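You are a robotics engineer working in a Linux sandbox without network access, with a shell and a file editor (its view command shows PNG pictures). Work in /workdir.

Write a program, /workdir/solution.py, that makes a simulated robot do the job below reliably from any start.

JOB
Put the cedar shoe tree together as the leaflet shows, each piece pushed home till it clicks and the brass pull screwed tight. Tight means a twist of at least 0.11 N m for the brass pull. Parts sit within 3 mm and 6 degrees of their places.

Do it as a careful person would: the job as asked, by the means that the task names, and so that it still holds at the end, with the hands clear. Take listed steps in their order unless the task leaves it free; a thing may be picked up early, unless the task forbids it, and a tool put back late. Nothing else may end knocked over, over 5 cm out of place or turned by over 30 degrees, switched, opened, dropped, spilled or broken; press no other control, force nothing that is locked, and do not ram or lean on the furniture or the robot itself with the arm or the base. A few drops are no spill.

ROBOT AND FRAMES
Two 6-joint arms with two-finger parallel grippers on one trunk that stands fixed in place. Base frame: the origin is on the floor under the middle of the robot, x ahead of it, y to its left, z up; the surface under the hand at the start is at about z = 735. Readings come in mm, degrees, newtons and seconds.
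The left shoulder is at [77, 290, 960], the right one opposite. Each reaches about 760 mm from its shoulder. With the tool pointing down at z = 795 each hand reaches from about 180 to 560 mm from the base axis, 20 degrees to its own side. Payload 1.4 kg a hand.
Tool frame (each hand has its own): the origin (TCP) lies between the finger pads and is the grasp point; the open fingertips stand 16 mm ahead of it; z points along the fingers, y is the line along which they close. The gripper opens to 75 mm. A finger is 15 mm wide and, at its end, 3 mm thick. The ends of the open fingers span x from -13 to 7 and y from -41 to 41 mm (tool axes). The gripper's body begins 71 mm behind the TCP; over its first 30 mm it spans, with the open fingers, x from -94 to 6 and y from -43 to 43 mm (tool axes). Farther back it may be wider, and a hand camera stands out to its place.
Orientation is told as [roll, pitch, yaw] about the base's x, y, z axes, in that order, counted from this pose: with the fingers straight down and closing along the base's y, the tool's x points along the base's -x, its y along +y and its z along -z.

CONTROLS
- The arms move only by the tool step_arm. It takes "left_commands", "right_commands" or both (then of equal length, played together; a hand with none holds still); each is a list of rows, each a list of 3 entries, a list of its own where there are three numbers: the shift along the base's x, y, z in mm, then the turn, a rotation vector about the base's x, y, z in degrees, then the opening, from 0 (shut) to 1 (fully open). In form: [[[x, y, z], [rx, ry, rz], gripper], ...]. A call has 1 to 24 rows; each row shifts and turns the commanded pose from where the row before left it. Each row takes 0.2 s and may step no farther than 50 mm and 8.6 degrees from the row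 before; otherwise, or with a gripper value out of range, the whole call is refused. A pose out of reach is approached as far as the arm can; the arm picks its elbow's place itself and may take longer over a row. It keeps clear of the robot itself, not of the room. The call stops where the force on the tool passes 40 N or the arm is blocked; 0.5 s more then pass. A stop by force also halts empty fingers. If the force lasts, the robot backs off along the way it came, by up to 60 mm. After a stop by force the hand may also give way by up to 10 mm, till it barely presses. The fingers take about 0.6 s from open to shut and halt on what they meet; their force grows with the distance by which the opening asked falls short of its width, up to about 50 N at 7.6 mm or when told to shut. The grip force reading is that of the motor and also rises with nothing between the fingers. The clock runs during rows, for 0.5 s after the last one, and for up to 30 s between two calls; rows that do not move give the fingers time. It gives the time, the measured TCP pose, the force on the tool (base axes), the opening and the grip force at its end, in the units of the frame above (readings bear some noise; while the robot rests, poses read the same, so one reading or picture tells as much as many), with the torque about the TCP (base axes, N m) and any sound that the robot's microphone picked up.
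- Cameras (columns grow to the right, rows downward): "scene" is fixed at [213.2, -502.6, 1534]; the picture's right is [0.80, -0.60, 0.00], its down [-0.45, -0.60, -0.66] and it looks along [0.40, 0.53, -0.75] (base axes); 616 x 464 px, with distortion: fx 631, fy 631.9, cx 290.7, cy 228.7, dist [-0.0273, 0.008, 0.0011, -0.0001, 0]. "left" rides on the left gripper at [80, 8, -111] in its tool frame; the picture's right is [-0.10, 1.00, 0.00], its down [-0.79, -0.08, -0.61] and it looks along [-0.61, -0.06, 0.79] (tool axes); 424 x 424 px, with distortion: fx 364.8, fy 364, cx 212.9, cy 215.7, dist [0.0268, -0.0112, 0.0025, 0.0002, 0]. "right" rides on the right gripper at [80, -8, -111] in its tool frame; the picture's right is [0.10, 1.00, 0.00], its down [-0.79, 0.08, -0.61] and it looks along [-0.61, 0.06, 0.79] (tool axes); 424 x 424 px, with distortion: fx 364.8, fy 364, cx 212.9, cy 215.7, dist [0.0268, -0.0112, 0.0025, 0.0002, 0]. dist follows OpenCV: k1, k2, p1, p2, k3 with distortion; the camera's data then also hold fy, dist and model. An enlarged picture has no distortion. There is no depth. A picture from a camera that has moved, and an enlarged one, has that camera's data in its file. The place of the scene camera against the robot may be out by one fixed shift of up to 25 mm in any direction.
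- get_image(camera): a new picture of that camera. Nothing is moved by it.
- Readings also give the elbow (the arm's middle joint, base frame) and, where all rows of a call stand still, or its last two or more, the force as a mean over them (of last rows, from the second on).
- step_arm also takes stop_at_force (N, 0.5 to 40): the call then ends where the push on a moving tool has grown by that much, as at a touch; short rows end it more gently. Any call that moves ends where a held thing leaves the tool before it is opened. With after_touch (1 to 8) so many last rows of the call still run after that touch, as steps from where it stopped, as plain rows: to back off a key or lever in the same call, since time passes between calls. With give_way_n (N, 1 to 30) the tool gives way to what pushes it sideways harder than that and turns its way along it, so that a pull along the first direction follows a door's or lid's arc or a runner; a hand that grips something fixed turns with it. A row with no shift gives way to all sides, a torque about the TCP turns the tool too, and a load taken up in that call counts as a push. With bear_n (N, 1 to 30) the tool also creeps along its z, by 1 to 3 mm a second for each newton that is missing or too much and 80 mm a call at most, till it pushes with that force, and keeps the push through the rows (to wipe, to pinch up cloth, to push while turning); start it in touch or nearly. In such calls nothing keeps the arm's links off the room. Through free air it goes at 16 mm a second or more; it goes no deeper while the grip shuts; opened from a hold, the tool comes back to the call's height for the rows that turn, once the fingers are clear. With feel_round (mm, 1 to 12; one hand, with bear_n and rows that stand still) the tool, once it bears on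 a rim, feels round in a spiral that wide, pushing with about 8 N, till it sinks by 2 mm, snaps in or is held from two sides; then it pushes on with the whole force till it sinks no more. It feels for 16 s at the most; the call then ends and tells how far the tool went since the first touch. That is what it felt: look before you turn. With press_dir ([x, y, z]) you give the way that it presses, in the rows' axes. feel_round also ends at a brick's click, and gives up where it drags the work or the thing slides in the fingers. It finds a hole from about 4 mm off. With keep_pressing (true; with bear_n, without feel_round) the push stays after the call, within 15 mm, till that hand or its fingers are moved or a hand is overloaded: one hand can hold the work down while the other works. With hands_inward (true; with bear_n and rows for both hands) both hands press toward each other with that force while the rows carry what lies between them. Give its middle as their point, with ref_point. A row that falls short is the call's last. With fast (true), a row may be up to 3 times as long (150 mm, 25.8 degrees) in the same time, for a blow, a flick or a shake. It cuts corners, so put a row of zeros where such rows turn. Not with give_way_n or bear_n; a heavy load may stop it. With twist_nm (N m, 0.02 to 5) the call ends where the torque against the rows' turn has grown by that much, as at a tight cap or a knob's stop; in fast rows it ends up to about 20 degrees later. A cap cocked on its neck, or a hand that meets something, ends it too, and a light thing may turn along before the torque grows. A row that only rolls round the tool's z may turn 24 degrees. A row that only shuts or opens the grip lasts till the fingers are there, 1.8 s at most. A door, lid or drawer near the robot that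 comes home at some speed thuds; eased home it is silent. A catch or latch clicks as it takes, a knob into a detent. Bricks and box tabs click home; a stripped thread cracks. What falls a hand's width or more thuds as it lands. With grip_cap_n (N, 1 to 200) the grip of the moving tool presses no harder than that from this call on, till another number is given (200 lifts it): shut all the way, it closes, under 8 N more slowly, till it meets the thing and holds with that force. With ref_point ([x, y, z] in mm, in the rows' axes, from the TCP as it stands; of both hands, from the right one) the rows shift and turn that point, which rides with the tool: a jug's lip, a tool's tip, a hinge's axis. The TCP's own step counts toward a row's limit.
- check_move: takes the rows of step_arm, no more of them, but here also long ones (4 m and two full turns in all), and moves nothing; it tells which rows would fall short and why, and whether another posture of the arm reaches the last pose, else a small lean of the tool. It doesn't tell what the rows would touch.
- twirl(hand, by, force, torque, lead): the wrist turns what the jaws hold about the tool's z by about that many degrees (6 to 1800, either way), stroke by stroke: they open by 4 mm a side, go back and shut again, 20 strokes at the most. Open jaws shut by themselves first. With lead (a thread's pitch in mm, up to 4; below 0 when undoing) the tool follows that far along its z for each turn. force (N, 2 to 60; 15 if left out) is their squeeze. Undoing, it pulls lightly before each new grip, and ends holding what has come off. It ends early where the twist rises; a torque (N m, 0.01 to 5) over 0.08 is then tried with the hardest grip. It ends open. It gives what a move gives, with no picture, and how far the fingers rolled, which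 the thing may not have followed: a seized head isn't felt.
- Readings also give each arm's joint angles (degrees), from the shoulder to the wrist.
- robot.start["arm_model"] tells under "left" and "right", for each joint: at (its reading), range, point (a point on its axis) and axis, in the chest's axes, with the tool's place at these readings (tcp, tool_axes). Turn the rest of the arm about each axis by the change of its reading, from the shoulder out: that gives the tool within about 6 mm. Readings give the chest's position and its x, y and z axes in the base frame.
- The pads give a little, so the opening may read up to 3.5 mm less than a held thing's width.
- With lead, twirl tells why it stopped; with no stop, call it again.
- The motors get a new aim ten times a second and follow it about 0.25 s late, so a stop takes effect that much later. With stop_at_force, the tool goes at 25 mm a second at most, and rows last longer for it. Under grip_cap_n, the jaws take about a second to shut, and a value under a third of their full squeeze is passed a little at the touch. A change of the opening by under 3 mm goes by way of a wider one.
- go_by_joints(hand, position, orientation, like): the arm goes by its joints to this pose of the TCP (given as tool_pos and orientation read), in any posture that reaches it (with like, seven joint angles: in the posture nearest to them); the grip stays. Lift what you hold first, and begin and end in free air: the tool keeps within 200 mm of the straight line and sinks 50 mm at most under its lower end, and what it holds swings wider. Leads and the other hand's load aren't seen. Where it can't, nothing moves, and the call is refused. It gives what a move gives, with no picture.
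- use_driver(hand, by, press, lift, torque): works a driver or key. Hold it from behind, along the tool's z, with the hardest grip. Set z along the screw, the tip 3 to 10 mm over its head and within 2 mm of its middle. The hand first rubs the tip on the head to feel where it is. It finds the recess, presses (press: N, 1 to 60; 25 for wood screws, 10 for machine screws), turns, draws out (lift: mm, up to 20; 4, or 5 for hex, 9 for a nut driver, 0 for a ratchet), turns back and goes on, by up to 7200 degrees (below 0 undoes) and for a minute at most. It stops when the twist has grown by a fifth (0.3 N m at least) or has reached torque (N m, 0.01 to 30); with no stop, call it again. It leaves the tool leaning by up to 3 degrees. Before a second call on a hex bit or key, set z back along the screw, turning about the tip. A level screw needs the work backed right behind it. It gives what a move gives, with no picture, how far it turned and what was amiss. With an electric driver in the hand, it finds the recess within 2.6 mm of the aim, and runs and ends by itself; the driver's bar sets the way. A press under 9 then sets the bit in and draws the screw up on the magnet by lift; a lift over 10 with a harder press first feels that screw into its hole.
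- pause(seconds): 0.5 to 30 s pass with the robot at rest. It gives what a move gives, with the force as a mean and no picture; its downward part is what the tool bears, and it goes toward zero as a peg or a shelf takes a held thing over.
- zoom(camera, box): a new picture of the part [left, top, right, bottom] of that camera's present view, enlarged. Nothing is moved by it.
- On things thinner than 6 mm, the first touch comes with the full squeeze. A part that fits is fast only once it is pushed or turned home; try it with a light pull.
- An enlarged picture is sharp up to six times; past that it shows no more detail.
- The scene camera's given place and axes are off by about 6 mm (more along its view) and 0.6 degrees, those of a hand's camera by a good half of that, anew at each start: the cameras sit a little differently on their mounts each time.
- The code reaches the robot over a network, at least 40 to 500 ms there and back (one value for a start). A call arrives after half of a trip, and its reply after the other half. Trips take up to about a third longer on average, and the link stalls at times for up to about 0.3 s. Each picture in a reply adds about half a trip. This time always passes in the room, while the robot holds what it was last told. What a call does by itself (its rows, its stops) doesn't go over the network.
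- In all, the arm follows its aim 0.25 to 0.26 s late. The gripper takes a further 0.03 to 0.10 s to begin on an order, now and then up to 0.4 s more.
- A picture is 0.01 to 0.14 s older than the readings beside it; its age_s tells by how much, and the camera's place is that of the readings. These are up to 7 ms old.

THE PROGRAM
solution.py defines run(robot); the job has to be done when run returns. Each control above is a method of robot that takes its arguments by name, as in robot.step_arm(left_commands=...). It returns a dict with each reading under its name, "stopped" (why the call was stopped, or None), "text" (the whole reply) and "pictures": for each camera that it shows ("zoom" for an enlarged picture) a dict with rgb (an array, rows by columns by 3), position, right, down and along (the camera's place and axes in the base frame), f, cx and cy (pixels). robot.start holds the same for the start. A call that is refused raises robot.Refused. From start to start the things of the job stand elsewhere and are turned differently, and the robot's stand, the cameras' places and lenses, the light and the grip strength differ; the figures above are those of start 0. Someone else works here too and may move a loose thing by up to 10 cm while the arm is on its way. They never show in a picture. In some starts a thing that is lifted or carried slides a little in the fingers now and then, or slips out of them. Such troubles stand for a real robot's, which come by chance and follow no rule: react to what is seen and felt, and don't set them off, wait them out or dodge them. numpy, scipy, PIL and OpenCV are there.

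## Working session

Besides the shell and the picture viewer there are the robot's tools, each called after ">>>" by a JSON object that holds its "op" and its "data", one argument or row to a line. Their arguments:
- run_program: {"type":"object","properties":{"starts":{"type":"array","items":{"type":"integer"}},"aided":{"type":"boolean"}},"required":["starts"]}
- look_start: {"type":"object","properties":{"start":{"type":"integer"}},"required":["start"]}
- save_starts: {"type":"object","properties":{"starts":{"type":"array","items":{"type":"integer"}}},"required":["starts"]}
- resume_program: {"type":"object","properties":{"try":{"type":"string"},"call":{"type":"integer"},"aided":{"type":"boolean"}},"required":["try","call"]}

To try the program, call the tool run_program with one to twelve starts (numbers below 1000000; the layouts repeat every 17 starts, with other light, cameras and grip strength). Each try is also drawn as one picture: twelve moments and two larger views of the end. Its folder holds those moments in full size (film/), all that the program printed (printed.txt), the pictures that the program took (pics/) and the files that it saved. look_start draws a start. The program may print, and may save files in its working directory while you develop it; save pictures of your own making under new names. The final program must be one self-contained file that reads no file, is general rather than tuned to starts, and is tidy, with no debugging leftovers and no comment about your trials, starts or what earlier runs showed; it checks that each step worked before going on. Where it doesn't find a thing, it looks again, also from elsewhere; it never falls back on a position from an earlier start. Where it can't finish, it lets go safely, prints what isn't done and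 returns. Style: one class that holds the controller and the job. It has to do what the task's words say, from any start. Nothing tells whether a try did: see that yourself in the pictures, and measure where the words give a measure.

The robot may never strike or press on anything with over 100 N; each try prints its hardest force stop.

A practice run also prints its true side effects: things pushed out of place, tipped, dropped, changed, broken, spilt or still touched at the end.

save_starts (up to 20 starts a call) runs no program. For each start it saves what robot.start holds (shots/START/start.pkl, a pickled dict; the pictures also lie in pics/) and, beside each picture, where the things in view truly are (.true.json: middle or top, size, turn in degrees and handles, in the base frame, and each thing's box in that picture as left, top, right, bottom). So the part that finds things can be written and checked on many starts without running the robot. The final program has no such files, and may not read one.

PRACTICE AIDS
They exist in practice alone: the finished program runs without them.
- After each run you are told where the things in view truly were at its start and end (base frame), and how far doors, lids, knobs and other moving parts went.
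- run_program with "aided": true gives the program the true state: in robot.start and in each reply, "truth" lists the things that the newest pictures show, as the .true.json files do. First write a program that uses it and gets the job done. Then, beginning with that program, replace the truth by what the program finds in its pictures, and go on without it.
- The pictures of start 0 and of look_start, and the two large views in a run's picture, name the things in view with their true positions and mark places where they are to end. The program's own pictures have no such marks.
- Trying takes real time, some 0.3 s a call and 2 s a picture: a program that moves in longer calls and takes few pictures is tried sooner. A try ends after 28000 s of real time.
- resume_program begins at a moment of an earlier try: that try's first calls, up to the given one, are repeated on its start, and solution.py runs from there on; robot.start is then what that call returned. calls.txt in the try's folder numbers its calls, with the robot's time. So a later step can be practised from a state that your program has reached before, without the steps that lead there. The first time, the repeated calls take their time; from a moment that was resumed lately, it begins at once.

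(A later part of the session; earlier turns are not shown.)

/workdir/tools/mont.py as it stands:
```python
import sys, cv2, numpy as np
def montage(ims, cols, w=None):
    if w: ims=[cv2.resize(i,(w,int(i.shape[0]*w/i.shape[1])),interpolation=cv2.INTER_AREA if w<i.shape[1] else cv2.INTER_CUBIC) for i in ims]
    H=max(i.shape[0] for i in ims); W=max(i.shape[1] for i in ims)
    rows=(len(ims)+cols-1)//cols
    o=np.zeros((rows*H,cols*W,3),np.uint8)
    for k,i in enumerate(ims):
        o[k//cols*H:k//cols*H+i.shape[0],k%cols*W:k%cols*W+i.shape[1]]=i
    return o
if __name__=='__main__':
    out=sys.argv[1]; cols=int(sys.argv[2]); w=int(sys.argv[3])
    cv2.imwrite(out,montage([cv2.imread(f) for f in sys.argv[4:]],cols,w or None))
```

View /workdir/scratch/sc_a.png

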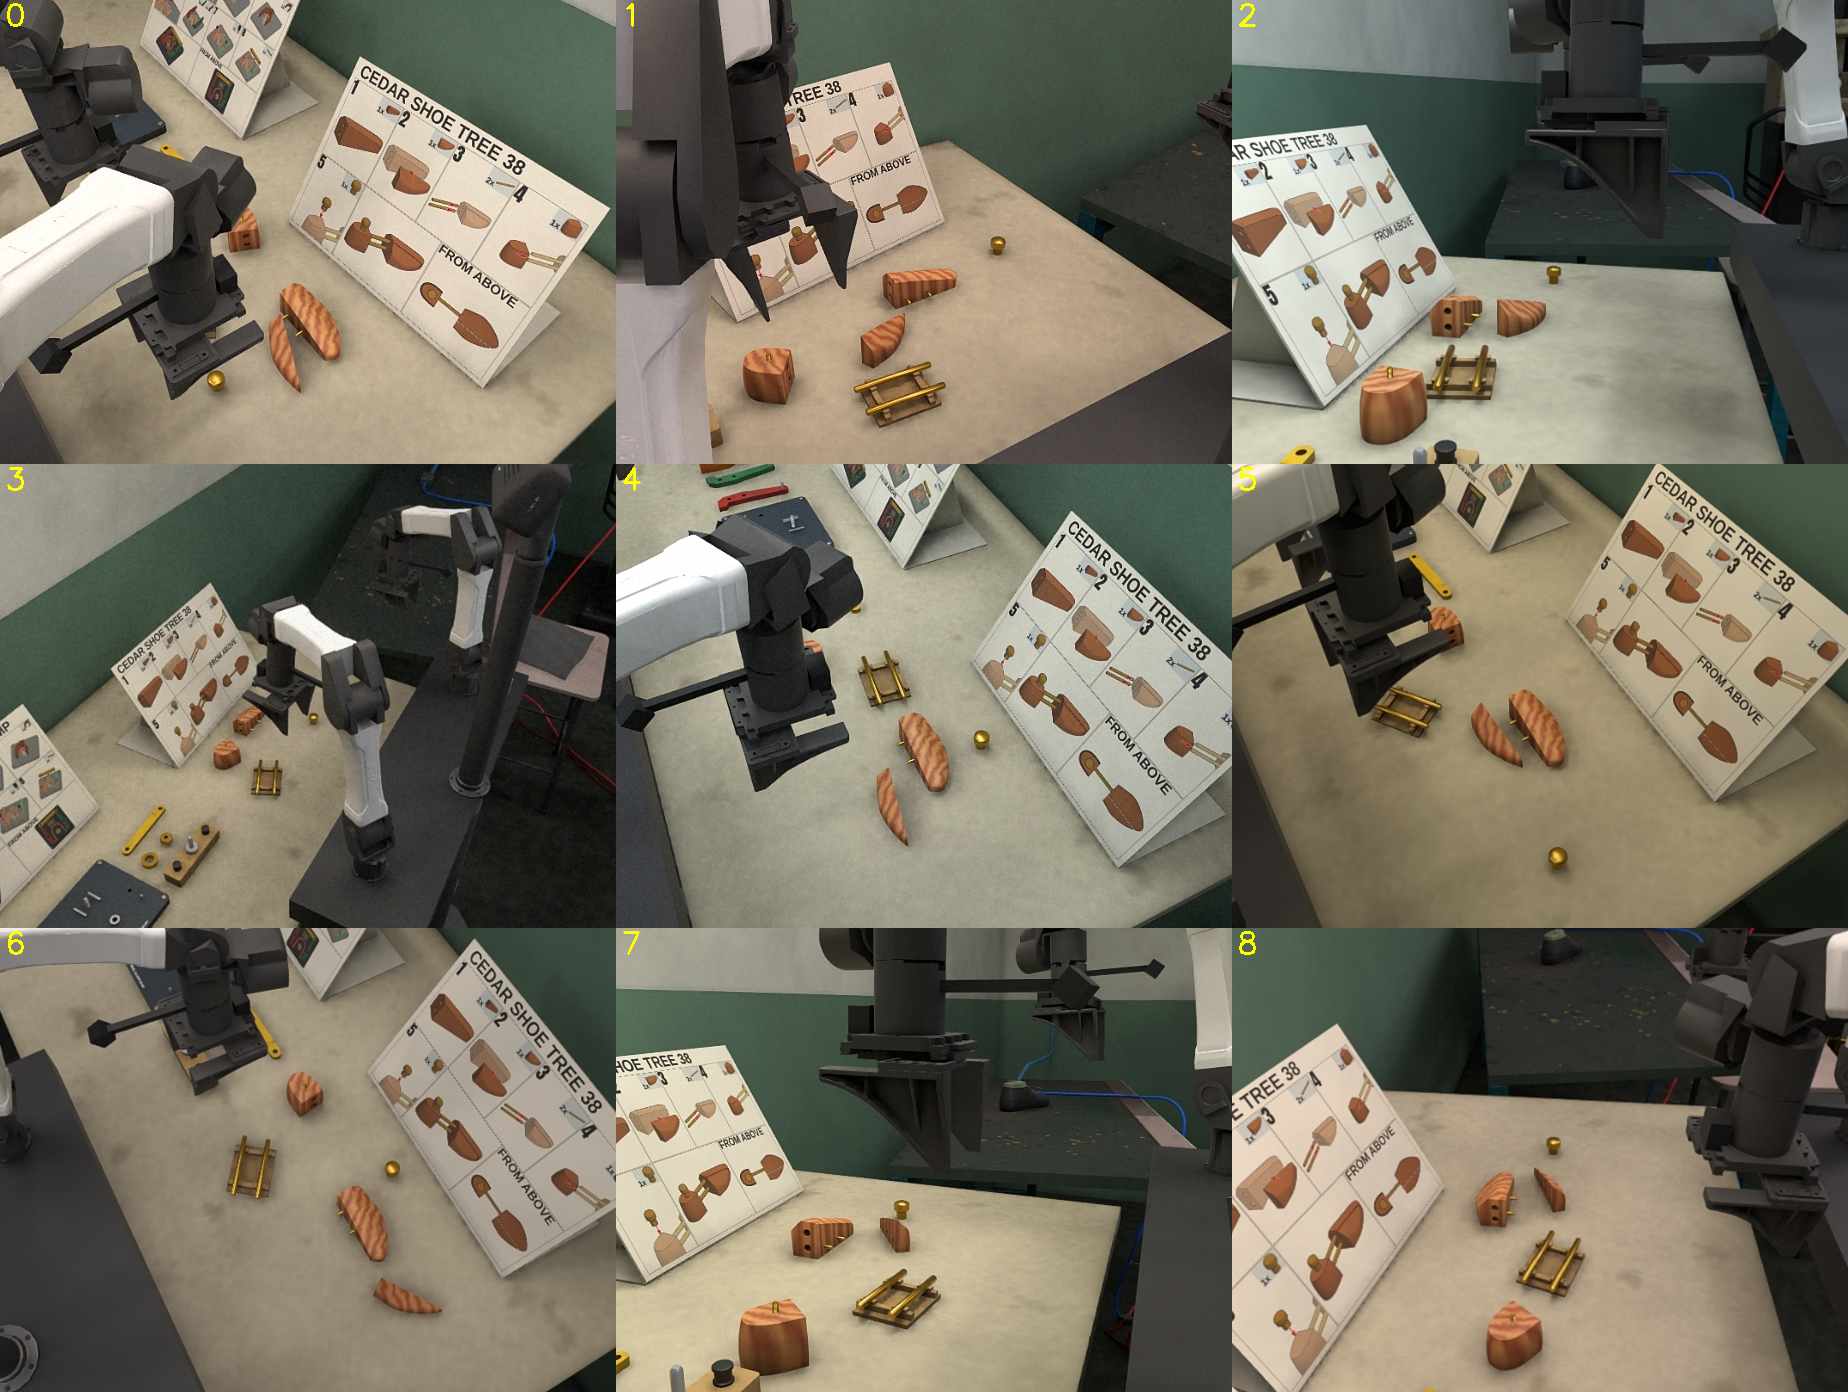

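View /workdir/scratch/sc_b.png

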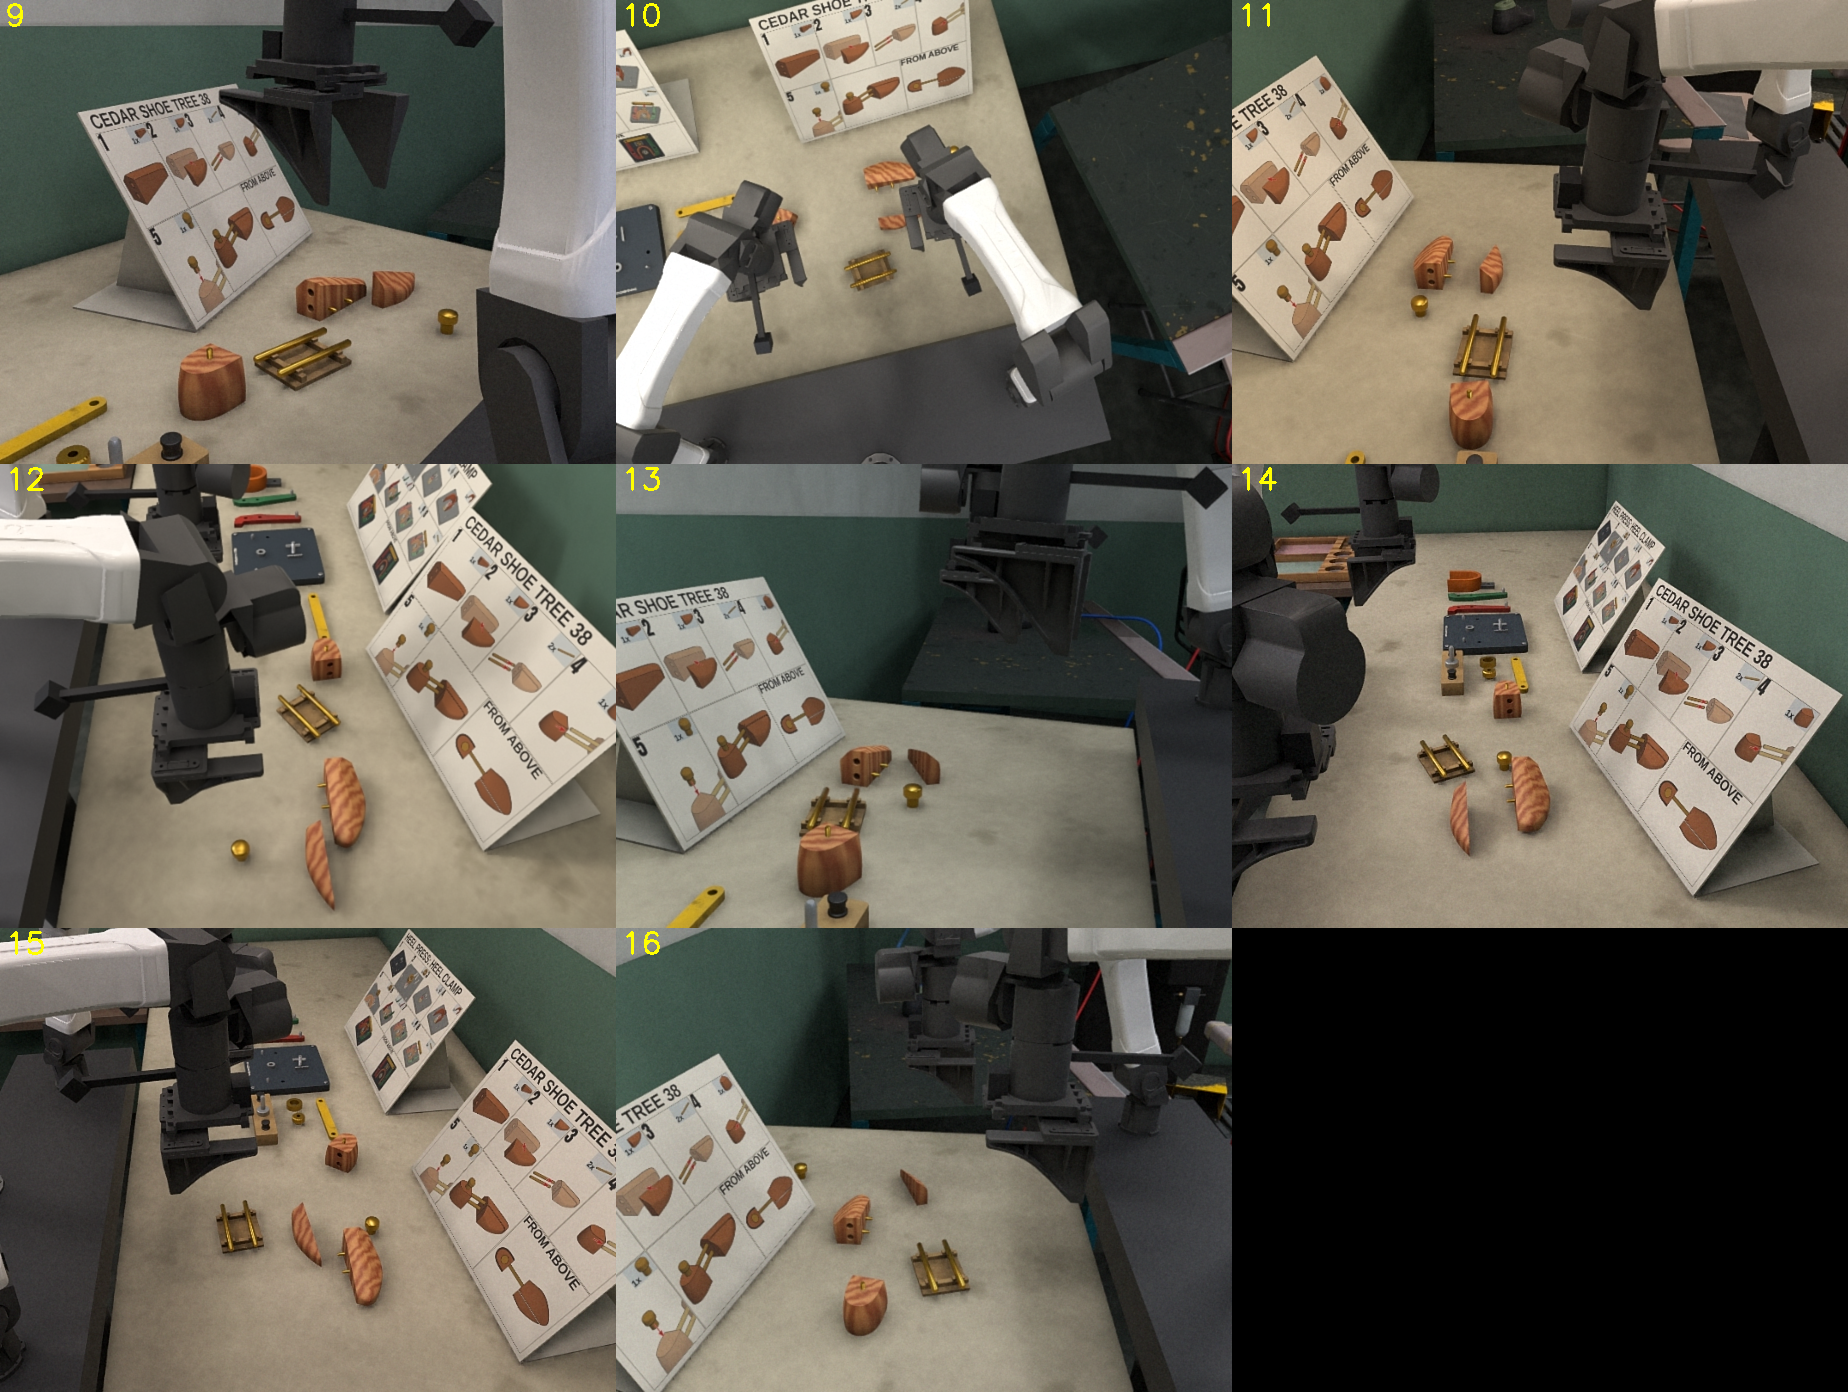

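```bash
cd /workdir; cat > solution.py <<'E'
import numpy as np, pickle, cv2
def proj(p,P):
    d=np.asarray(P,float)-p['position']; z=d@p['along']
    return np.array([p['cx']+p['f']*(d@p['right'])/z, p['cy']+p.get('fy',p['f'])*(d@p['down'])/z]), z
def run(robot):
    st=robot.start
    print([a for a in dir(robot) if not a.startswith('_')])
    out=[]
    sc=st['pictures']['scene']
    # arms aside
    L=np.array([230,480,1000.])-st['left_tool_pos']; R=np.array([230,-480,1000.])-st['right_tool_pos']
    r=robot.step_arm(left_commands=[[list(L/12),[0,0,0],1]]*12,right_commands=[[list(R/12),[0,0,0],1]]*12)
    print(r['text']); print(r.keys(), r['pictures'].keys())
    r=robot.get_image(camera='scene'); print(r['text']); out.append(('scene',r['pictures'],r.get('truth')))
    tr=r['truth']
    print(tr)
    for t in tr if isinstance(tr,list) else []:
        if t['name'].startswith(('cedar','brass pull','tube rest')):
            c,z=proj(sc,t['centre']); h=max(sc['f']*75/z,20)
            try:
                r=robot.zoom(camera='scene',box=[int(c[0]-h),int(c[1]-h),int(c[0]+h),int(c[1]+h)])
            except robot.Refused as e:
                print('refused',e); continue
            print(t['name'],r['text'],{k:(v if k!='rgb' else v.shape) for k,v in r['pictures']['zoom'].items()})
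            out.append((t['name'],r['pictures'],r.get('truth')))
    if abs(sc['position'][0]-213.2)<1:
        for b in ([310,70,450,210],[410,120,610,290],[280,150,430,300],[400,240,530,370]):
            r=robot.zoom(camera='scene',box=b); out.append(('leaf',r['pictures'],None))
    pickle.dump(out,open('out.pkl','wb'))
E
```

```text
(no output)
```

>>> {"op": "run_program", "data": {
  "starts": [0,2],
  "aided": true
}}

```text
start 0: the program ran to its end; ended at 6 s after 10 calls; force stops 0; side effects: none; picture: runs/003_start0/film.png
truly, at the start (base frame, mm): cedar toe block middle [549.0, -99.0, 761.0], turned -168.0 degrees; cedar side wing middle [471.0, -115.0, 759.0], turned -71.0 degrees; brass tube middle [393.0, 44.0, 753.0], turned 148.0 degrees; brass tube middle [427.0, 23.0, 753.0], turned 148.0 degrees; cedar heel block middle [561.0, 118.0, 760.0], turned -3.0 degrees; brass pull middle [377.0, -89.0, 749.0], turned -12.0 degrees; tube rest middle [410.0, 33.0, 744.0], turned -122.0 degrees; pivot pin middle [430.0, 278.0, 759.0], turned 180.0 degrees; last pin middle [430.0, 330.0, 773.0], turned 180.0 degrees; pin block middle [430.0, 330.0, 749.0], turned -90.0 degrees; knurled nut middle [505.0, 325.0, 744.0], turned 180.0 degrees; tie bar middle [567.0, 325.0, 740.0], turned -88.0 degrees
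truly, at the end (base frame, mm): cedar toe block middle [549.0, -99.0, 761.0], turned -168.0 degrees; cedar side wing middle [471.0, -115.0, 759.0], turned -71.0 degrees; brass tube middle [393.0, 44.0, 753.0], turned 148.0 degrees; brass tube middle [427.0, 23.0, 753.0], turned 148.0 degrees; cedar heel block middle [561.0, 118.0, 760.0], turned -3.0 degrees; brass pull middle [377.0, -89.0, 749.0], turned -12.0 degrees; pivot pin middle [430.0, 382.0, 759.0], turned 180.0 degrees; last pin middle [430.0, 330.0, 773.0], turned 180.0 degrees; pin block middle [430.0, 330.0, 749.0], turned -90.0 degrees; pivot pin middle [430.0, 278.0, 759.0], turned 180.0 degrees; height ring middle [505.0, 385.0, 741.0], turned 180.0 degrees; knurled nut middle [505.0, 325.0, 744.0], turned 180.0 degrees; clamp arm middle [498.0, 696.0, 748.0], turned -93.0 degrees
[561.0, 118.0, 760.0], 'size': [50.0, 53.0, 59.0], 'yaw': -3.0, 'tilt': 90, 'foot_top_z': [735.0, 785.0]}, {'name': 'brass pull', 'centre': [377.0, -89.0, 749.0], 'size': [25.0, 25.0, 29.0], 'yaw': -12.0, 'tilt': 0, 'foot_top_z': [735.0, 764.0]}, {'name': 'pivot pin', 'centre': [430.0, 382.0, 759.0], 'size': [18.0, 18.0, 40.0], 'yaw': 180.0, 'tilt': 0, 'foot_top_z': [739.0, 779.0]}, {'name': 'last pin', 'centre': [430.0, 330.0, 773.0], 'size': [28.0, 28.0, 68.0], 'yaw': 180.0, 'tilt': 0, 'foot_top_z': [739.0, 807.0]}, {'name': 'pin block', 'centre': [430.0, 330.0, 749.0], 'size': [150.0, 44.0, 28.0], 'yaw': -90.0, 'tilt': 0, 'foot_top_z': [735.0, 763.0]}, {'name': 'pivot pin', 'centre': [430.0, 278.0, 759.0], 'size': [18.0, 18.0, 40.0], 'yaw': 180.0, 'tilt': 0, 'foot_top_z': [739.0, 779.0]}, {'name': 'height ring', 'centre': [505.0, 385.0, 741.0], 'size': [36.0, 36.0, 12.0], 'yaw': 180.0, 'tilt': 0, 'foot_top_z': [735.0, 747.0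]}, {'name': 'knurled nut', 'centre': [505.0, 325.0, 744.0], 'size': [28.0, 28.0, 18.0], 'yaw': 180.0, 'tilt': 0, 'foot_top_z': [735.0, 753.0]}, {'name': 'clamp arm', 'centre': [498.0, 696.0, 748.0], 'size': [41.0, 161.0, 27.0], 'yaw': -93.0, 'tilt': 0, 'foot_top_z': [735.0, 762.0]}]
cedar toe block 4.53 times; it has an f, cx and cy of its own {'position': array([ 213.2, -502.6, 1534. ]), 'right': array([ 0.8016, -0.5979,  0.    ]), 'down': array([-0.4487, -0.6016, -0.6609]), 'along': array([ 0.3952,  0.5297, -0.7505]), 'f': 2858.9, 'cx': 224.8, 'cy': -128.1, 'age_s': 0.079, 'rgb': (462, 616, 3)}
cedar side wing 4.31 times; it has an f, cx and cy of its own {'position': array([ 213.2, -502.6, 1534. ]), 'right': array([ 0.8016, -0.5979,  0.    ]), 'down': array([-0.4487, -0.6016, -0.6609]), 'along': array([ 0.3952,  0.5297, -0.7505]), 'f': 2721.0, 'cx': 386.4, 'cy': -268.2, 'age_s': 0.084, 'rgb': (462, 616, 3)}
cedar heel block 5.08 times; it has an f, cx and cy of its own {'position': array([ 213.2, -502.6, 1534. ]), 'right': array([ 0.8016, -0.5979,  0.    ]), 'down': array([-0.4487, -0.6016, -0.6609]), 'along': array([ 0.3952,  0.5297, -0.7505]), 'f': 3205.4, 'cx': 593.6, 'cy': 287.8, 'age_s': 0.075, 'rgb': (462, 616, 3)}
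brass pull 4.22 times; it has an f, cx and cy of its own {'position': array([ 213.2, -502.6, 1534. ]), 'right': array([ 0.8016, -0.5979,  0.    ]), 'down': array([-0.4487, -0.6016, -0.6609]), 'along': array([ 0.3952,  0.5297, -0.7505]), 'f': 2665.2, 'cx': 664.4, 'cy': -368.3, 'age_s': 0.099, 'rgb': (462, 616, 3)}

start 2: the program ran to its end; ended at 4 s after 5 calls; force stops 0; side effects: none; picture: runs/003_start2/film.png
truly, at the start (base frame, mm): cedar toe block middle [549.0, -249.0, 761.0], turned -168.0 degrees; cedar side wing middle [442.0, -255.0, 759.0], turned -78.0 degrees; brass tube middle [459.0, -73.0, 753.0], turned -170.0 degrees; brass tube middle [498.0, -65.0, 753.0], turned -170.0 degrees; cedar heel block middle [518.0, 44.0, 760.0], turned 18.0 degrees; brass pull middle [443.0, -459.0, 749.0], turned -68.0 degrees; pivot pin middle [430.0, 128.0, 759.0], turned 180.0 degrees; last pin middle [430.0, 180.0, 773.0], turned 180.0 degrees; pin block middle [430.0, 180.0, 749.0], turned -90.0 degrees; pivot pin middle [430.0, 232.0, 759.0], turned 180.0 degrees; tube rest middle [479.0, -69.0, 744.0], turned -80.0 degrees; knurled nut middle [505.0, 175.0, 744.0], turned 180.0 degrees; tie bar middle [567.0, 175.0, 740.0], turned -88.0 degrees; shoe tree leaflet middle [690.0, -186.0, 868.0], turned -91.0 degrees
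truly, at the end (base frame, mm): cedar toe block middle [549.0, -249.0, 761.0], turned -168.0 degrees; cedar side wing middle [442.0, -255.0, 759.0], turned -78.0 degrees; brass tube middle [459.0, -73.0, 753.0], turned -170.0 degrees; brass tube middle [498.0, -65.0, 753.0], turned -170.0 degrees; cedar heel block middle [518.0, 44.0, 760.0], turned 18.0 degrees; brass pull middle [443.0, -459.0, 749.0], turned -68.0 degrees; pivot pin middle [430.0, 232.0, 759.0], turned 180.0 degrees; last pin middle [430.0, 180.0, 773.0], turned 180.0 degrees; pin block middle [430.0, 180.0, 749.0], turned -90.0 degrees
0.0, -170.0]
right joints allow a turn about the tool's z of: [170.0, -80.0]
chest position: [0.2, 0.0, 959.9]
chest axes: [[1.0, 0.0, 0.0], [0.0, 1.0, 0.0], [0.0, 0.0, 1.0]]
dict_keys(['stopped', 'text', 't', 'left_tool_pos', 'left_orientation', 'left_force', 'left_ft_torque', 'left_finger_gap', 'left_grip_force', 'left_joint angles', 'left_elbow', 'right_tool_pos', 'right_orientation', 'right_force', 'right_ft_torque', 'right_finger_gap', 'right_grip_force', 'right_joint angles', 'right_elbow', "left joints allow a turn about the tool's z of", "right joints allow a turn about the tool's z of", 'chest position', 'chest axes', 'truth', 'pictures']) dict_keys([])
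taken
[{'name': 'cedar toe block', 'centre': [549.0, -249.0, 761.0], 'size': [52.0, 53.0, 118.0], 'yaw': -168.0, 'tilt': 90, 'foot_top_z': [735.0, 787.0]}, {'name': 'cedar side wing', 'centre': [442.0, -255.0, 759.0], 'size': [49.0, 104.0, 25.0], 'yaw': -78.0, 'tilt': 90, 'foot_top_z': [735.0, 784.0]}, {'name': 'brass tube', 'centre': [459.0, -73.0, 753.0], 'size': [9.0, 9.0, 107.0], 'yaw': -170.0, 'tilt': 90, 'foot_top_z': [748.0, 758.0]}, {'name': 'brass tube', 'centre': [498.0, -65.0, 753.0], 'size': [9.0, 9.0, 107.0], 'yaw': -170.0, 'tilt': 90, 'foot_top_z': [748.0, 758.0]}, {'name': 'cedar heel block', 'centre': [518.0, 44.0, 760.0], 'size': [50.0, 53.0, 59.0], 'yaw': 18.0, 'tilt': 90, 'foot_top_z': [735.0, 785.0]}, {'name': 'pivot pin', 'centre': [430.0, 232.0, 759.0], 'size': [18.0, 18.0, 40.0], 'yaw': 180.0, 'tilt': 0, 'foot_top_z': [739.0, 779.0]}, {'name': 'last pin', 'centre': [430.0, 180.0, 773.0], 'size': [28.0, 28.0, 68.0], 'yaw': 180.0, 'tilt': 0, 'foot_top_z': [739.0, 807.0]}, {'name': 'pin block', 'centre': [430.0, 180.0, 749.0], 'size': [150.0, 44.0, 28.0], 'yaw': -90.0, 'tilt': 0, 'foot_top_z': [735.0, 763.0]}]
cedar toe block 4.24 times; it has an f, cx and cy of its own {'position': array([ 266.8,  540.6, 1042.4]), 'right': array([-0.9775, -0.2108,  0.    ]), 'down': array([-0.0431,  0.1998, -0.9789]), 'along': array([ 0.2064, -0.9569, -0.2044]), 'f': 2673.7, 'cx': 646.0, 'cy': -90.3, 'age_s': 0.089, 'rgb': (462, 616, 3)}
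cedar side wing 4.20 times; it has an f, cx and cy of its own {'position': array([ 266.8,  540.6, 1042.4]), 'right': array([-0.9775, -0.2108,  0.    ]), 'down': array([-0.0431,  0.1998, -0.9789]), 'along': array([ 0.2064, -0.9569, -0.2044]), 'f': 2650.6, 'cx': 321.3, 'cy': -110.5, 'age_s': 0.095, 'rgb': (462, 616, 3)}
refused 489 is not a number from 0 to 464
```

```bash
cd /workdir; ls runs/003_start0 runs/003_start0/pics runs/003_start0/film; head -c 2500 runs/003_start0/printed.txt; cat runs/003_start0/calls.txt | cut -c1-200; python3 tools/mont.py scratch/a.png 2 0 $(ls runs/003_start0/pics/*zoom.png | tail -4); python3 tools/mont.py scratch/b.png 3 0 $(ls runs/003_start0/pics/*zoom.png | head -4) runs/003_start2/pics/*zoom.png
```

```text
runs/003_start0:
calls.txt
film
film.png
out.pkl
pics
printed.txt
solution.py

runs/003_start0/film:
00_0s.png
01_0s.png
02_0s.png
03_3s.png
04_3s.png
05_3s.png
06_3s.png
07_3s.png
08_3s.png
09_6s.png
10_6s.png
11_6s.png

runs/003_start0/pics:
000_left.json
000_left.png
000_right.json
000_right.png
000_scene.json
000_scene.png
002_scene.json
002_scene.png
003_zoom.json
003_zoom.png
004_zoom.json
004_zoom.png
005_zoom.json
005_zoom.png
006_zoom.json
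006_zoom.png
007_zoom.json
007_zoom.png
008_zoom.json
008_zoom.png
009_zoom.json
009_zoom.png
010_zoom.json
010_zoom.png
['Refused', 'start']
t: 3.1
left_tool_pos: [230.4, 478.2, 999.6]
left_orientation: [0.5, 1.1, -0.1]
left_force: [-3.3, -3.2, -2.1]
left_ft_torque: [0.03, -0.07, 0.01]
left_finger_gap: 75.1
left_grip_force: 0.1
left_joint angles: [-39.1, 2.0, 0.0, 98.4, 80.1, 91.1, -39.2]
left_elbow: [83.0, 318.1, 1224.0]
right_tool_pos: [228.5, -482.3, 1000.5]
right_orientation: [-0.7, 0.6, -0.2]
right_force: [-2.6, 3.0, -3.1]
right_ft_torque: [-0.08, 0.01, -0.03]
right_finger_gap: 75.1
right_grip_force: 0.1
right_joint angles: [-40.1, 1.8, 0.0, 98.2, 80.0, 90.9, -40.0]
right_elbow: [82.0, -317.9, 1224.2]
left joints allow a turn about the tool's z of: [80.0, -170.0]
right joints allow a turn about the tool's z of: [170.0, -80.0]
chest position: [-0.1, -0.2, 960.0]
chest axes: [[1.0, 0.0, 0.0], [0.0, 1.0, 0.0], [0.0, 0.0, 1.0]]
dict_keys(['stopped', 'text', 't', 'left_tool_pos', 'left_orientation', 'left_force', 'left_ft_torque', 'left_finger_gap', 'left_grip_force', 'left_joint angles', 'left_elbow', 'right_tool_pos', 'right_orientation', 'right_force', 'right_ft_torque', 'right_finger_gap', 'right_grip_force', 'right_joint angles', 'right_elbow', "left joints allow a turn about the tool's z of", "right joints allow a turn about the tool's z of", 'chest position', 'chest axes', 'truth', 'pictures']) dict_keys([])
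taken
[{'name': 'cedar toe block', 'centre': [549.0, -99.0, 761.0], 'size': [52.0, 53.0, 118.0], 'yaw': -168.0, 'tilt': 90, 'foot_top_z': [735.0, 787.0]}, {'name': 'cedar side wing', 'centre': [471.0, -115.0, 759.0], 'size': [49.0, 104.0, 25.0], 'yaw': -71.0, 'tilt': 90, 'foot_top_z': [735.0, 784.0]}, {'name': 'brass tube', 'centre': [393.0, 44.0, 753.0], 'size': [9.0, 9.0, 107.0], 'yaw': 148.0, 'tilt': 90, 'foot_top_z': [748.0, 758.0]}, {'name': 'brass tube', 'centre': [427.0, 23.0, 753.0], 'size': [9.0, 9.0, 107.0], 'yaw': 148.0, 'tilt': 90, 'foot_top_z': [748.0, 758.0]}, {'name': 'cedar heel block', 'centre': [561.0, 118.0, 760.0], 'size': [50.0, 53.0, 59.0], 'yaw': -3.0, 'tilt': 90, 'foot_top_z': [735.0, 785.0]}, {'name': 'brass pull', 'centre': [377.0, -89.0, 749.0], 'size': [25.0, 25.0, 29.0], 'yaw': -12.0, 'tilt': 0, 'foot_top_z': [735.0, 764.0]}, {'name': 'pivot pin', 'centre': [430.0, 382.0, 759.0], 'size': [18.0, 18.0, 40.0], 'yaw': 180.0, 'tilt': 0, 'foot_top_z': [739.0, 779.0]}, {'name': 'last pin', 'centre': [430.0, 330.0, 773.0], 'size': [28.0, 28.0, 68.0], 'yaw': 180.0, 'tilt': 0, 'foot_top_z': [739.0, 807.0]}, {'name': 'pin block', 'centre': [430.1 3.1 s step_arm
2 3.2 s get_image
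3 3.5 s zoom
4 3.8 s zoom
5 4.1 s zoom
6 4.4 s zoom
7 4.7 s zoom
8 4.9 s zoom
9 5.2 s zoom
10 5.5 s zoom
```

View /workdir/scratch/a.png

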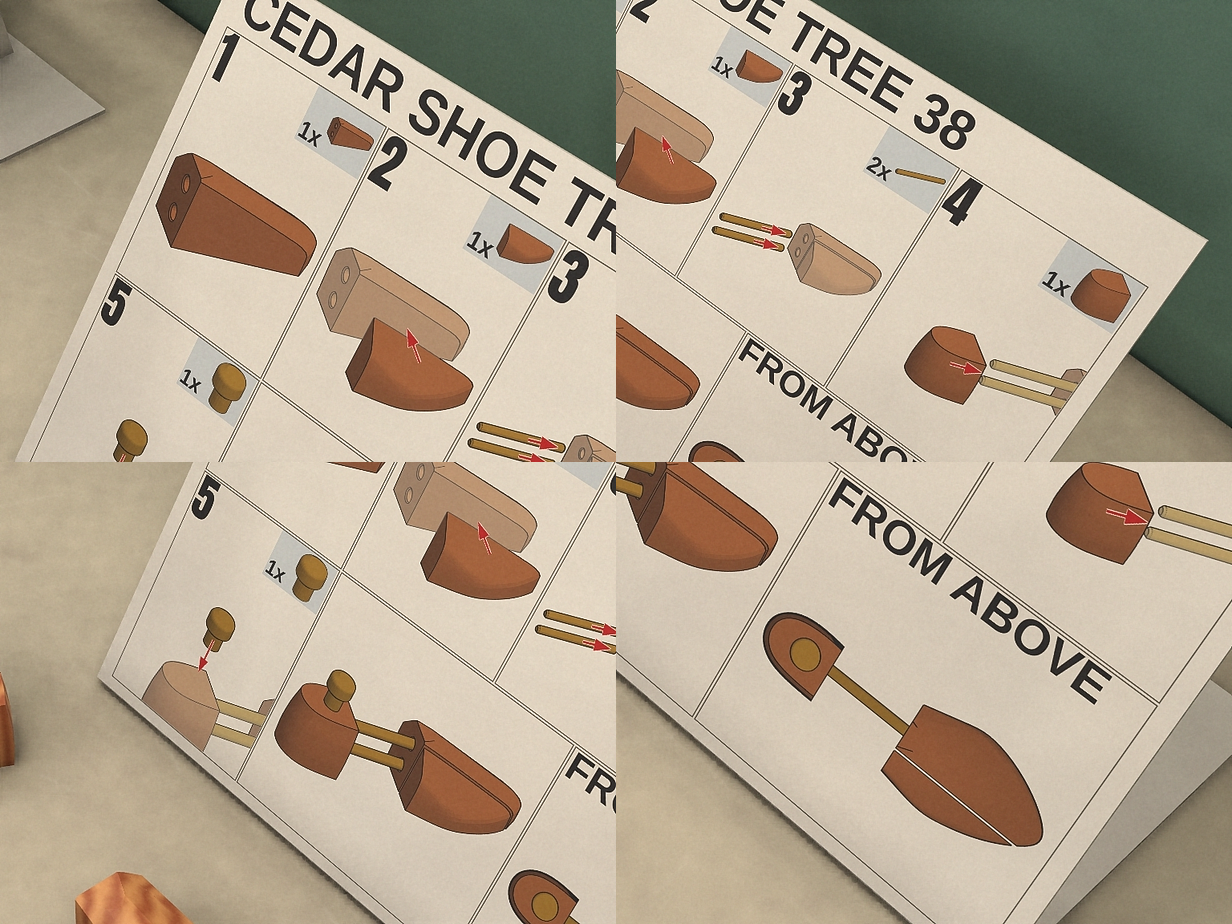

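View /workdir/scratch/b.png

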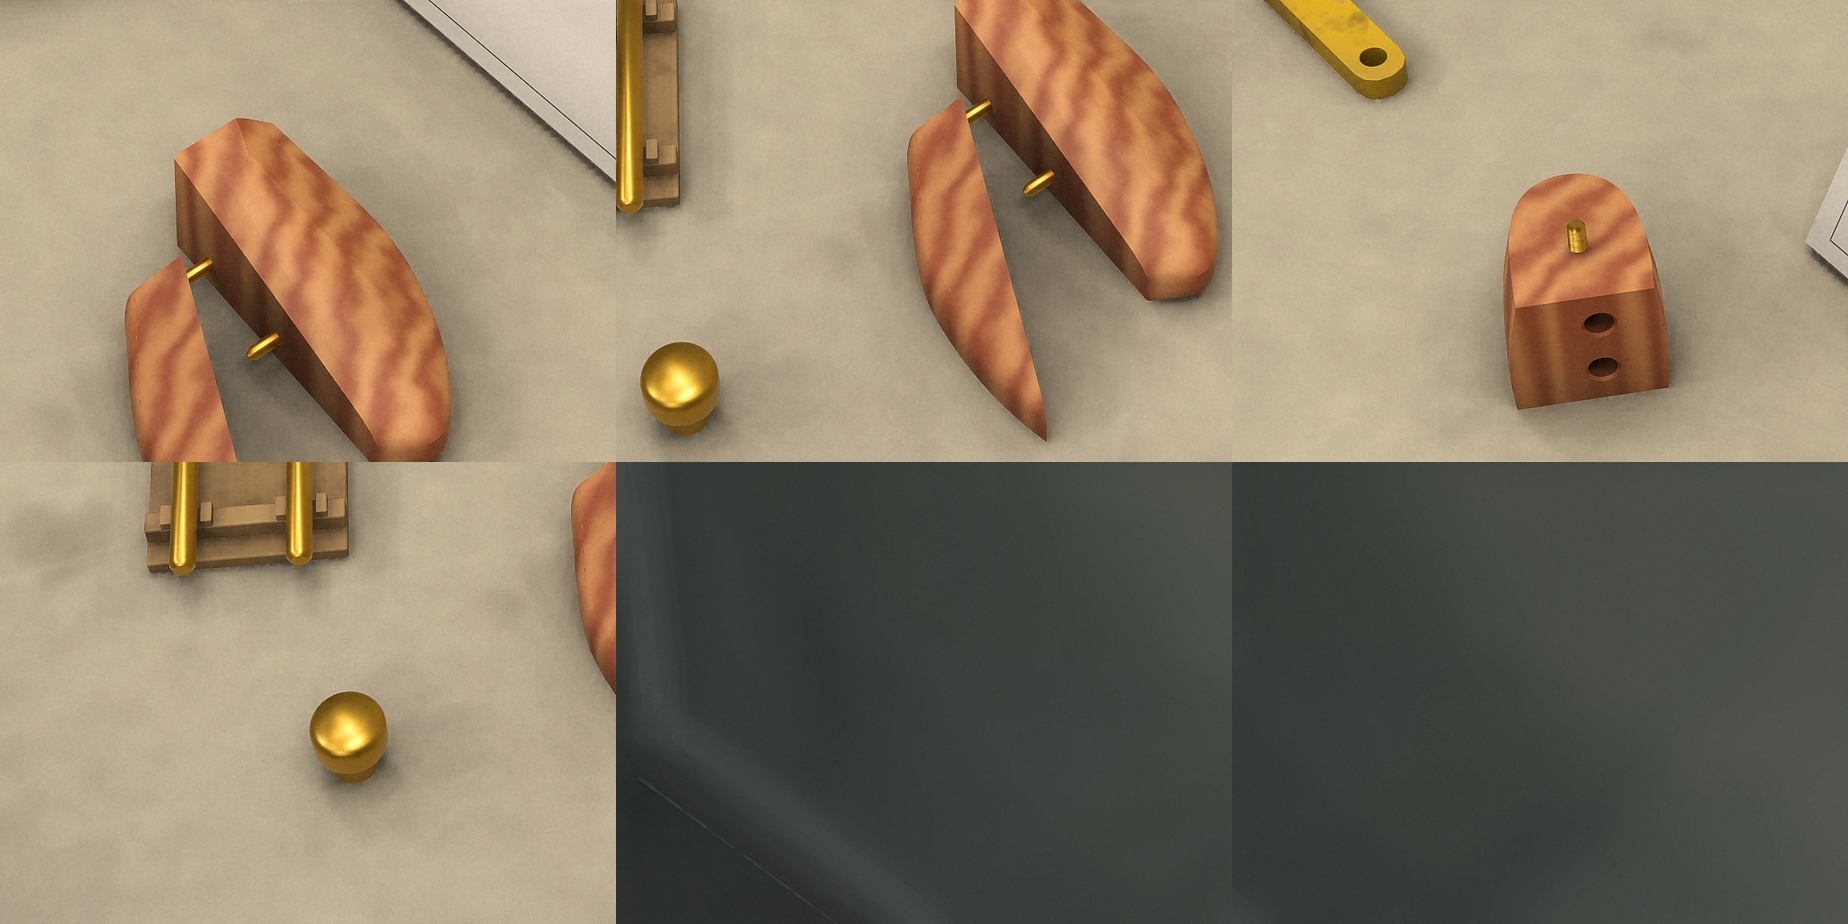

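```bash
cd /workdir; cat > tools/lib0.py <<'E'
import numpy as np, pickle, cv2, time
from scipy.spatial.transform import Rotation as Rot
R0=np.diag([-1.,1,-1])
def rv(v): return Rot.from_rotvec(np.radians(v)).as_matrix()
def vec(R): return np.degrees(Rot.from_matrix(R).as_rotvec())
def rz(a): return rv([0,0,a])
def ry(a): return rv([0,a,0])
def rx(a): return rv([a,0,0])
def pose(R,p):
    T=np.eye(4); T[:3,:3]=R; T[:3,3]=p; return T
inv=np.linalg.inv
def read_pose(r,h):
    return pose(Rot.from_euler('xyz',r[h+'_orientation'],degrees=True).as_matrix()@R0,r[h+'_tool_pos'])
def cam_pose(p):
    R=np.array([p['right'],p['down'],p['along']],float).T
    u,_,vt=np.linalg.svd(R)
    return pose(u@vt,p['position'])
class Kin:
    def __init__(s,st,h):
        m=st['arm_model'][h]; k=[0,1,3,4,5,6]; s.k=k
        s.at=np.array(m['at'])[k]; s.rng=np.array(m['range'])[k]
        C=np.array(st['chest axes']).T; c=np.array(st['chest position'])
        s.pt=np.array(m['point'])[k]@C.T+c; ax=np.array(m['axis'])[k]@C.T; s.ax=ax/np.linalg.norm(ax,axis=1)[:,None]
        u,_,vt=np.linalg.svd(C@np.array(m['tool_axes']).T)
        s.T=pose(u@vt,C@m['tcp']+c)
    def fk(s,q,jac=False):
        M=np.eye(4); A=[];P=[]
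        for i in range(6):
            A.append(M[:3,:3]@s.ax[i]); P.append(M[:3,:3]@s.pt[i]+M[:3,3])
            R=cv2.Rodrigues(s.ax[i]*np.radians(q[i]-s.at[i]))[0]
            M=M@pose(R,s.pt[i]-R@s.pt[i])
        T=M@s.T
        if not jac: return T
        A=np.array(A);P=np.array(P)
        return T,np.vstack([np.cross(A,T[:3,3]-P).T*np.pi/180,A.T]),P
    def ik(s,T,q=None,margin=3):
        q=(s.at if q is None else np.array(q,float)).copy()
        w=np.array([1,1,1,4,4,4.])
        for it in range(60):
            F,J,_=s.fk(q,True)
            e=np.r_[T[:3,3]-F[:3,3],vec(T[:3,:3]@F[:3,:3].T)]*w
            if np.abs(e).max()<0.05: break
            J=J*w[:,None]
            d=np.linalg.solve(J.T@J+0.05*np.eye(6),J.T@e)
            d*=min(1,20/np.abs(d).max())
            q=np.clip(q+d,s.rng[:,0]+margin,s.rng[:,1]-margin)
        return q,np.linalg.norm(e)
class Base:
    def __init__(s,robot):
        s.robot=robot; s.r=robot.start; s.log=[]
        s.cmd={h:read_pose(s.r,h) for h in('left','right')}
        s.grip={h:s.r[h+'_finger_gap']/75.1 for h in('left','right')}
        for h in s.grip: s.grip[h]=min(1,s.grip[h])
        s.kin={h:Kin(robot.start,h) for h in('left','right')} if 'arm_model' in robot.start else None
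        s.camT={h:inv(read_pose(s.r,h))@cam_pose(s.r['pictures'][h]) for h in('left','right') if h in s.r['pictures']}
    def q(s,h): return np.array(s.r[h+'_joint angles'])[[0,1,3,4,5,6]]
    def pose(s,h): return read_pose(s.r,h)
    def step(s,rows,**kw):
        s.r=s.robot.step_arm(**{h+'_commands':v for h,v in rows.items()},**kw)
        for h,v in rows.items():
            for d,w,g in v:
                s.cmd[h]=pose(rv(w)@s.cmd[h][:3,:3],s.cmd[h][:3,3]+d); s.grip[h]=g
        if s.r['stopped']: print('STOP',s.r['stopped'])
        return s.r
    def move(s,h,T,speed=35,turn=7,g=None,hold=0,**kw):
        d=T[:3,3]-s.cmd[h][:3,3]; w=vec(T[:3,:3]@s.cmd[h][:3,:3].T)
        n=max(1,int(np.ceil(max(np.linalg.norm(d)/speed,np.linalg.norm(w)/turn))))
        g=s.grip[h] if g is None else g
        rows=[[(d/n).tolist(),(w/n).tolist(),g]]*n+[[[0,0,0],[0,0,0],g]]*hold
        for i in range(0,len(rows),24):
            s.step({h:rows[i:i+24]},**kw)
            if s.r['stopped']: break
        return s.r
    def err(s,h):
        P=s.pose(h); return np.round(P[:3,3]-s.cmd[h][:3,3],1),np.round(vec(P[:3,:3]@s.cmd[h][:3,:3].T),1)
    def snap(s,cam,box=None,tag=''):
        r=s.robot.get_image(camera=cam) if box is None else s.robot.zoom(camera=cam,box=[int(round(b)) for b in box])
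        p=r['pictures'][cam if box is None else 'zoom']
        s.log.append(dict(tag=tag,cam=cam,box=box,pic=p,truth=r.get('truth'),r={k:v for k,v in s.r.items() if k not in('pictures','truth','text')},cmd={h:s.cmd[h].copy() for h in s.cmd}))
        return p
    def save(s): pickle.dump(s.log,open('log.pkl','wb'))
E
cat > tools/e1.py <<'E'
def run(robot):
    b=Base(robot)
    tr={t['name']:t for t in robot.start['truth']}
    b.move('left',pose(R0,[250,330,1000]))
    h='right'
    b.move(h,pose(R0,[300,-250,980]))
    t0=time.time()
    for name,hh in (('cedar toe block','right'),('cedar side wing','right'),('cedar heel block','left')):
        if hh!=h:
            b.move(h,pose(R0,[260,-350,1000])); h=hh
        c=np.array(tr[name]['centre'])
        for az,tilt in ((-110,10),(-80,25),(-80,-25),(-40,15),(0,25),(0,-5),(0,-35),(40,15),(80,25),(80,-25),(110,10)):
            R=rz(az)@ry(-tilt)@R0
            C=b.camT[h]
            ray=R@C[:3,:3]@np.array([0,-0.3,1]); ray/=np.linalg.norm(ray)
            T=pose(R,c-ray*235-R@C[:3,3])
            q,e=b.kin[h].ik(T,b.q(h))
            if e>1 or T[2,3]<820 or T[0,3]>560: print(name,az,tilt,'skip',round(e,1),T[:3,3].round()); continue
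            up=b.cmd[h].copy(); up[2,3]=max(up[2,3],880); b.move(h,up)
            up=T.copy(); up[2,3]=max(up[2,3],880); b.move(h,up)
            b.move(h,T,hold=2)
            print(name,az,tilt,T[:3,3].round(),b.err(h),b.q(h),b.r[h+'_force'])
            b.snap(h,tag=name)
            b.snap(h,[102,0,322,220],tag=name)
    b.save(); print(time.time()-t0)
E
cat tools/lib0.py tools/e1.py > solution.py
```

```text
(no output)
```

>>> {"op": "run_program", "data": {
  "starts": [6],
  "aided": true
}}

```text
start 6: the program ran to its end; ended at 91 s after 93 calls; force stops 0; side effects: none; picture: runs/004_start6/film.png
truly, at the start (base frame, mm): cedar toe block middle [499.0, -49.0, 761.0], turned -168.0 degrees; cedar side wing middle [484.0, -184.0, 759.0], turned -12.0 degrees; brass tube middle [361.0, 142.0, 753.0], turned 142.0 degrees; brass tube middle [392.0, 117.0, 753.0], turned 142.0 degrees; cedar heel block middle [517.0, 211.0, 760.0], turned 32.0 degrees; brass pull middle [580.0, 14.0, 749.0], turned 82.0 degrees; pivot pin middle [380.0, 328.0, 759.0], turned 180.0 degrees; tube rest middle [377.0, 129.0, 744.0], turned -128.0 degrees; last pin middle [380.0, 380.0, 773.0], turned 180.0 degrees; pin block middle [380.0, 380.0, 749.0], turned -90.0 degrees; knurled nut middle [455.0, 375.0, 744.0], turned 180.0 degrees; tie bar middle [517.0, 375.0, 740.0], turned -88.0 degrees; height ring middle [455.0, 435.0, 741.0], turned 180.0 degrees
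truly, at the end (base frame, mm): cedar toe block middle [499.0, -49.0, 761.0], turned -168.0 degrees; cedar side wing middle [484.0, -184.0, 759.0], turned -12.0 degrees; brass tube middle [361.0, 142.0, 753.0], turned 142.0 degrees; brass tube middle [392.0, 117.0, 753.0], turned 142.0 degrees; cedar heel block middle [517.0, 211.0, 760.0], turned 32.0 degrees; brass pull middle [580.0, 14.0, 749.0], turned 82.0 degrees; tie bar middle [517.0, 375.0, 740.0], turned -88.0 degrees; knurled nut middle [455.0, 375.0, 744.0], turned 180.0 degrees; pivot pin middle [380.0, 328.0, 759.0], turned 180.0 degrees; last pin middle [380.0, 380.0, 773.0], turned 180.0 degrees; tube rest middle [377.0, 129.0, 744.0], turned -128.0 degrees; pin block middle [380.0, 380.0, 749.0], turned -90.0 degrees; height ring middle [455.0, 435.0, 741.0], turned 180.0 degrees; pivot pin middle [380.0, 432.0, 759.0], turned 180.0 degrees; shoe tree leaflet middle [738.0, -13.0, 868.0], turned -91.0 degrees; heel clamp leaflet middle [744.0, 585.0, 868.0], turned -90.0 degrees
6. 862.]
cedar toe block 110 10 [506. -70. 868.] (array([ 1. , -2. , -1.1]), array([ 0.2,  0.3, -0.3])) [ 28.5  61.2  36.8  80.6  79.8 -81.1] [2.8, 1.0, 0.3]
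cedar side wing -110 10 skip 463.1 [ 492. -163.  866.]
cedar side wing -80 25 skip 540.1 [ 476. -135.  857.]
cedar side wing -80 -25 skip 703.7 [ 492. -226.  860.]
cedar side wing -40 15 [ 460. -163.  864.] (array([1.4, 1.3, 3.8]), array([ 0.4, -0.4,  0.4])) [ 18.9  34.2  84.6  52.7 102.5  57.7] [0.1, -0.6, 0.0]
cedar side wing 0 25 [ 435. -183.  857.] (array([ 2.5, -0.9,  2.9]), array([ 0.1, -0.3, -0.1])) [ 18.4  19.6 110.6  25.5  97.7  16.8] [1.1, -0.9, -0.1]
cedar side wing 0 -5 skip 17.3 [ 490. -183.  868.]
cedar side wing 0 -35 skip 155.7 [ 544. -183.  851.]
cedar side wing 40 15 [ 459. -204.  864.] (array([-0.1, -0.5,  4.3]), array([-0.1, -0.3, -0.2])) [ 13.5  29.8  91.7  44.7  83.5 -25.6] [-0.9, 1.1, 0.7]
cedar side wing 80 25 [ 475. -232.  857.] (array([1.1, 1.4, 3.7]), array([-0.1,  0. ,  0. ])) [  5.5  33.   88.8  51.1  66.1 -73. ] [0.5, -0.1, 1.3]
cedar side wing 80 -25 skip 123.1 [ 491. -141.  860.]
cedar side wing 110 10 [ 491. -205.  866.] (array([ 2.7, -1.8,  3.9]), array([ 0.2, -0. , -0. ])) [ 13.9  41.3  72.3  67.4  79.8 -96.2] [-1.3, 0.9, 0.2]
cedar heel block -110 10 [525. 232. 866.] (array([1. , 1.8, 5.2]), array([ 0.1, -0. ,  0.2])) [   9.8   48.7   59.2   73.8   80.2 -100.1] [0.9, 0.1, 0.2]
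cedar heel block -80 25 [509. 259. 856.] (array([0.6, 0.8, 1.2]), array([ 0.2, -0.2, -0.2])) [  1.4  40.6  76.9  57.1  65.7 -77.8] [1.5, -1.0, 0.2]
cedar heel block -80 -25 skip 52.4 [524. 170. 859.]
cedar heel block -40 15 [493. 231. 863.] (array([1.1, 0.6, 4.6]), array([-0.4, -0.5, -0.3])) [  8.8  36.1  81.8  48.8  81.9 -30.6] [-0.9, -0.2, 0.8]
cedar heel block 0 25 [468. 211. 856.] (array([ 0.9, -0.7,  4.3]), array([-0.2, -0.3, -0.2])) [ 13.3  24.  104.2  27.1  95.4  11.9] [0.0, -0.3, 1.2]
cedar heel block 0 -5 skip 84.5 [523. 211. 868.]
cedar heel block 0 -35 skip 169.4 [576. 211. 851.]
cedar heel block 40 15 [493. 191. 863.] (array([1. , 0.1, 4.3]), array([-0.1, -0.2, -0.1])) [ 14.1  39.4  76.2  55.3 102.   53.2] [0.5, -0.4, 0.3]
cedar heel block 80 25 [508. 163. 856.] (array([ 1.6, -0.7,  5.5]), array([-0.1, -0.2,  0. ])) [ 20.7  52.4  55.   77.3 114.4 101.8] [0.1, -0.3, -0.1]
cedar heel block 80 -25 [524. 253. 859.] (array([ 1.4, -1.8,  2.1]), array([ 0.2, -0.1,  0. ])) [-6.9 59.3 50.8 77.5 66.4 71.5] [1.2, -0.5, 0.4]
cedar heel block 110 10 skip 29.4 [525. 190. 866.]
217.5267050266266
```

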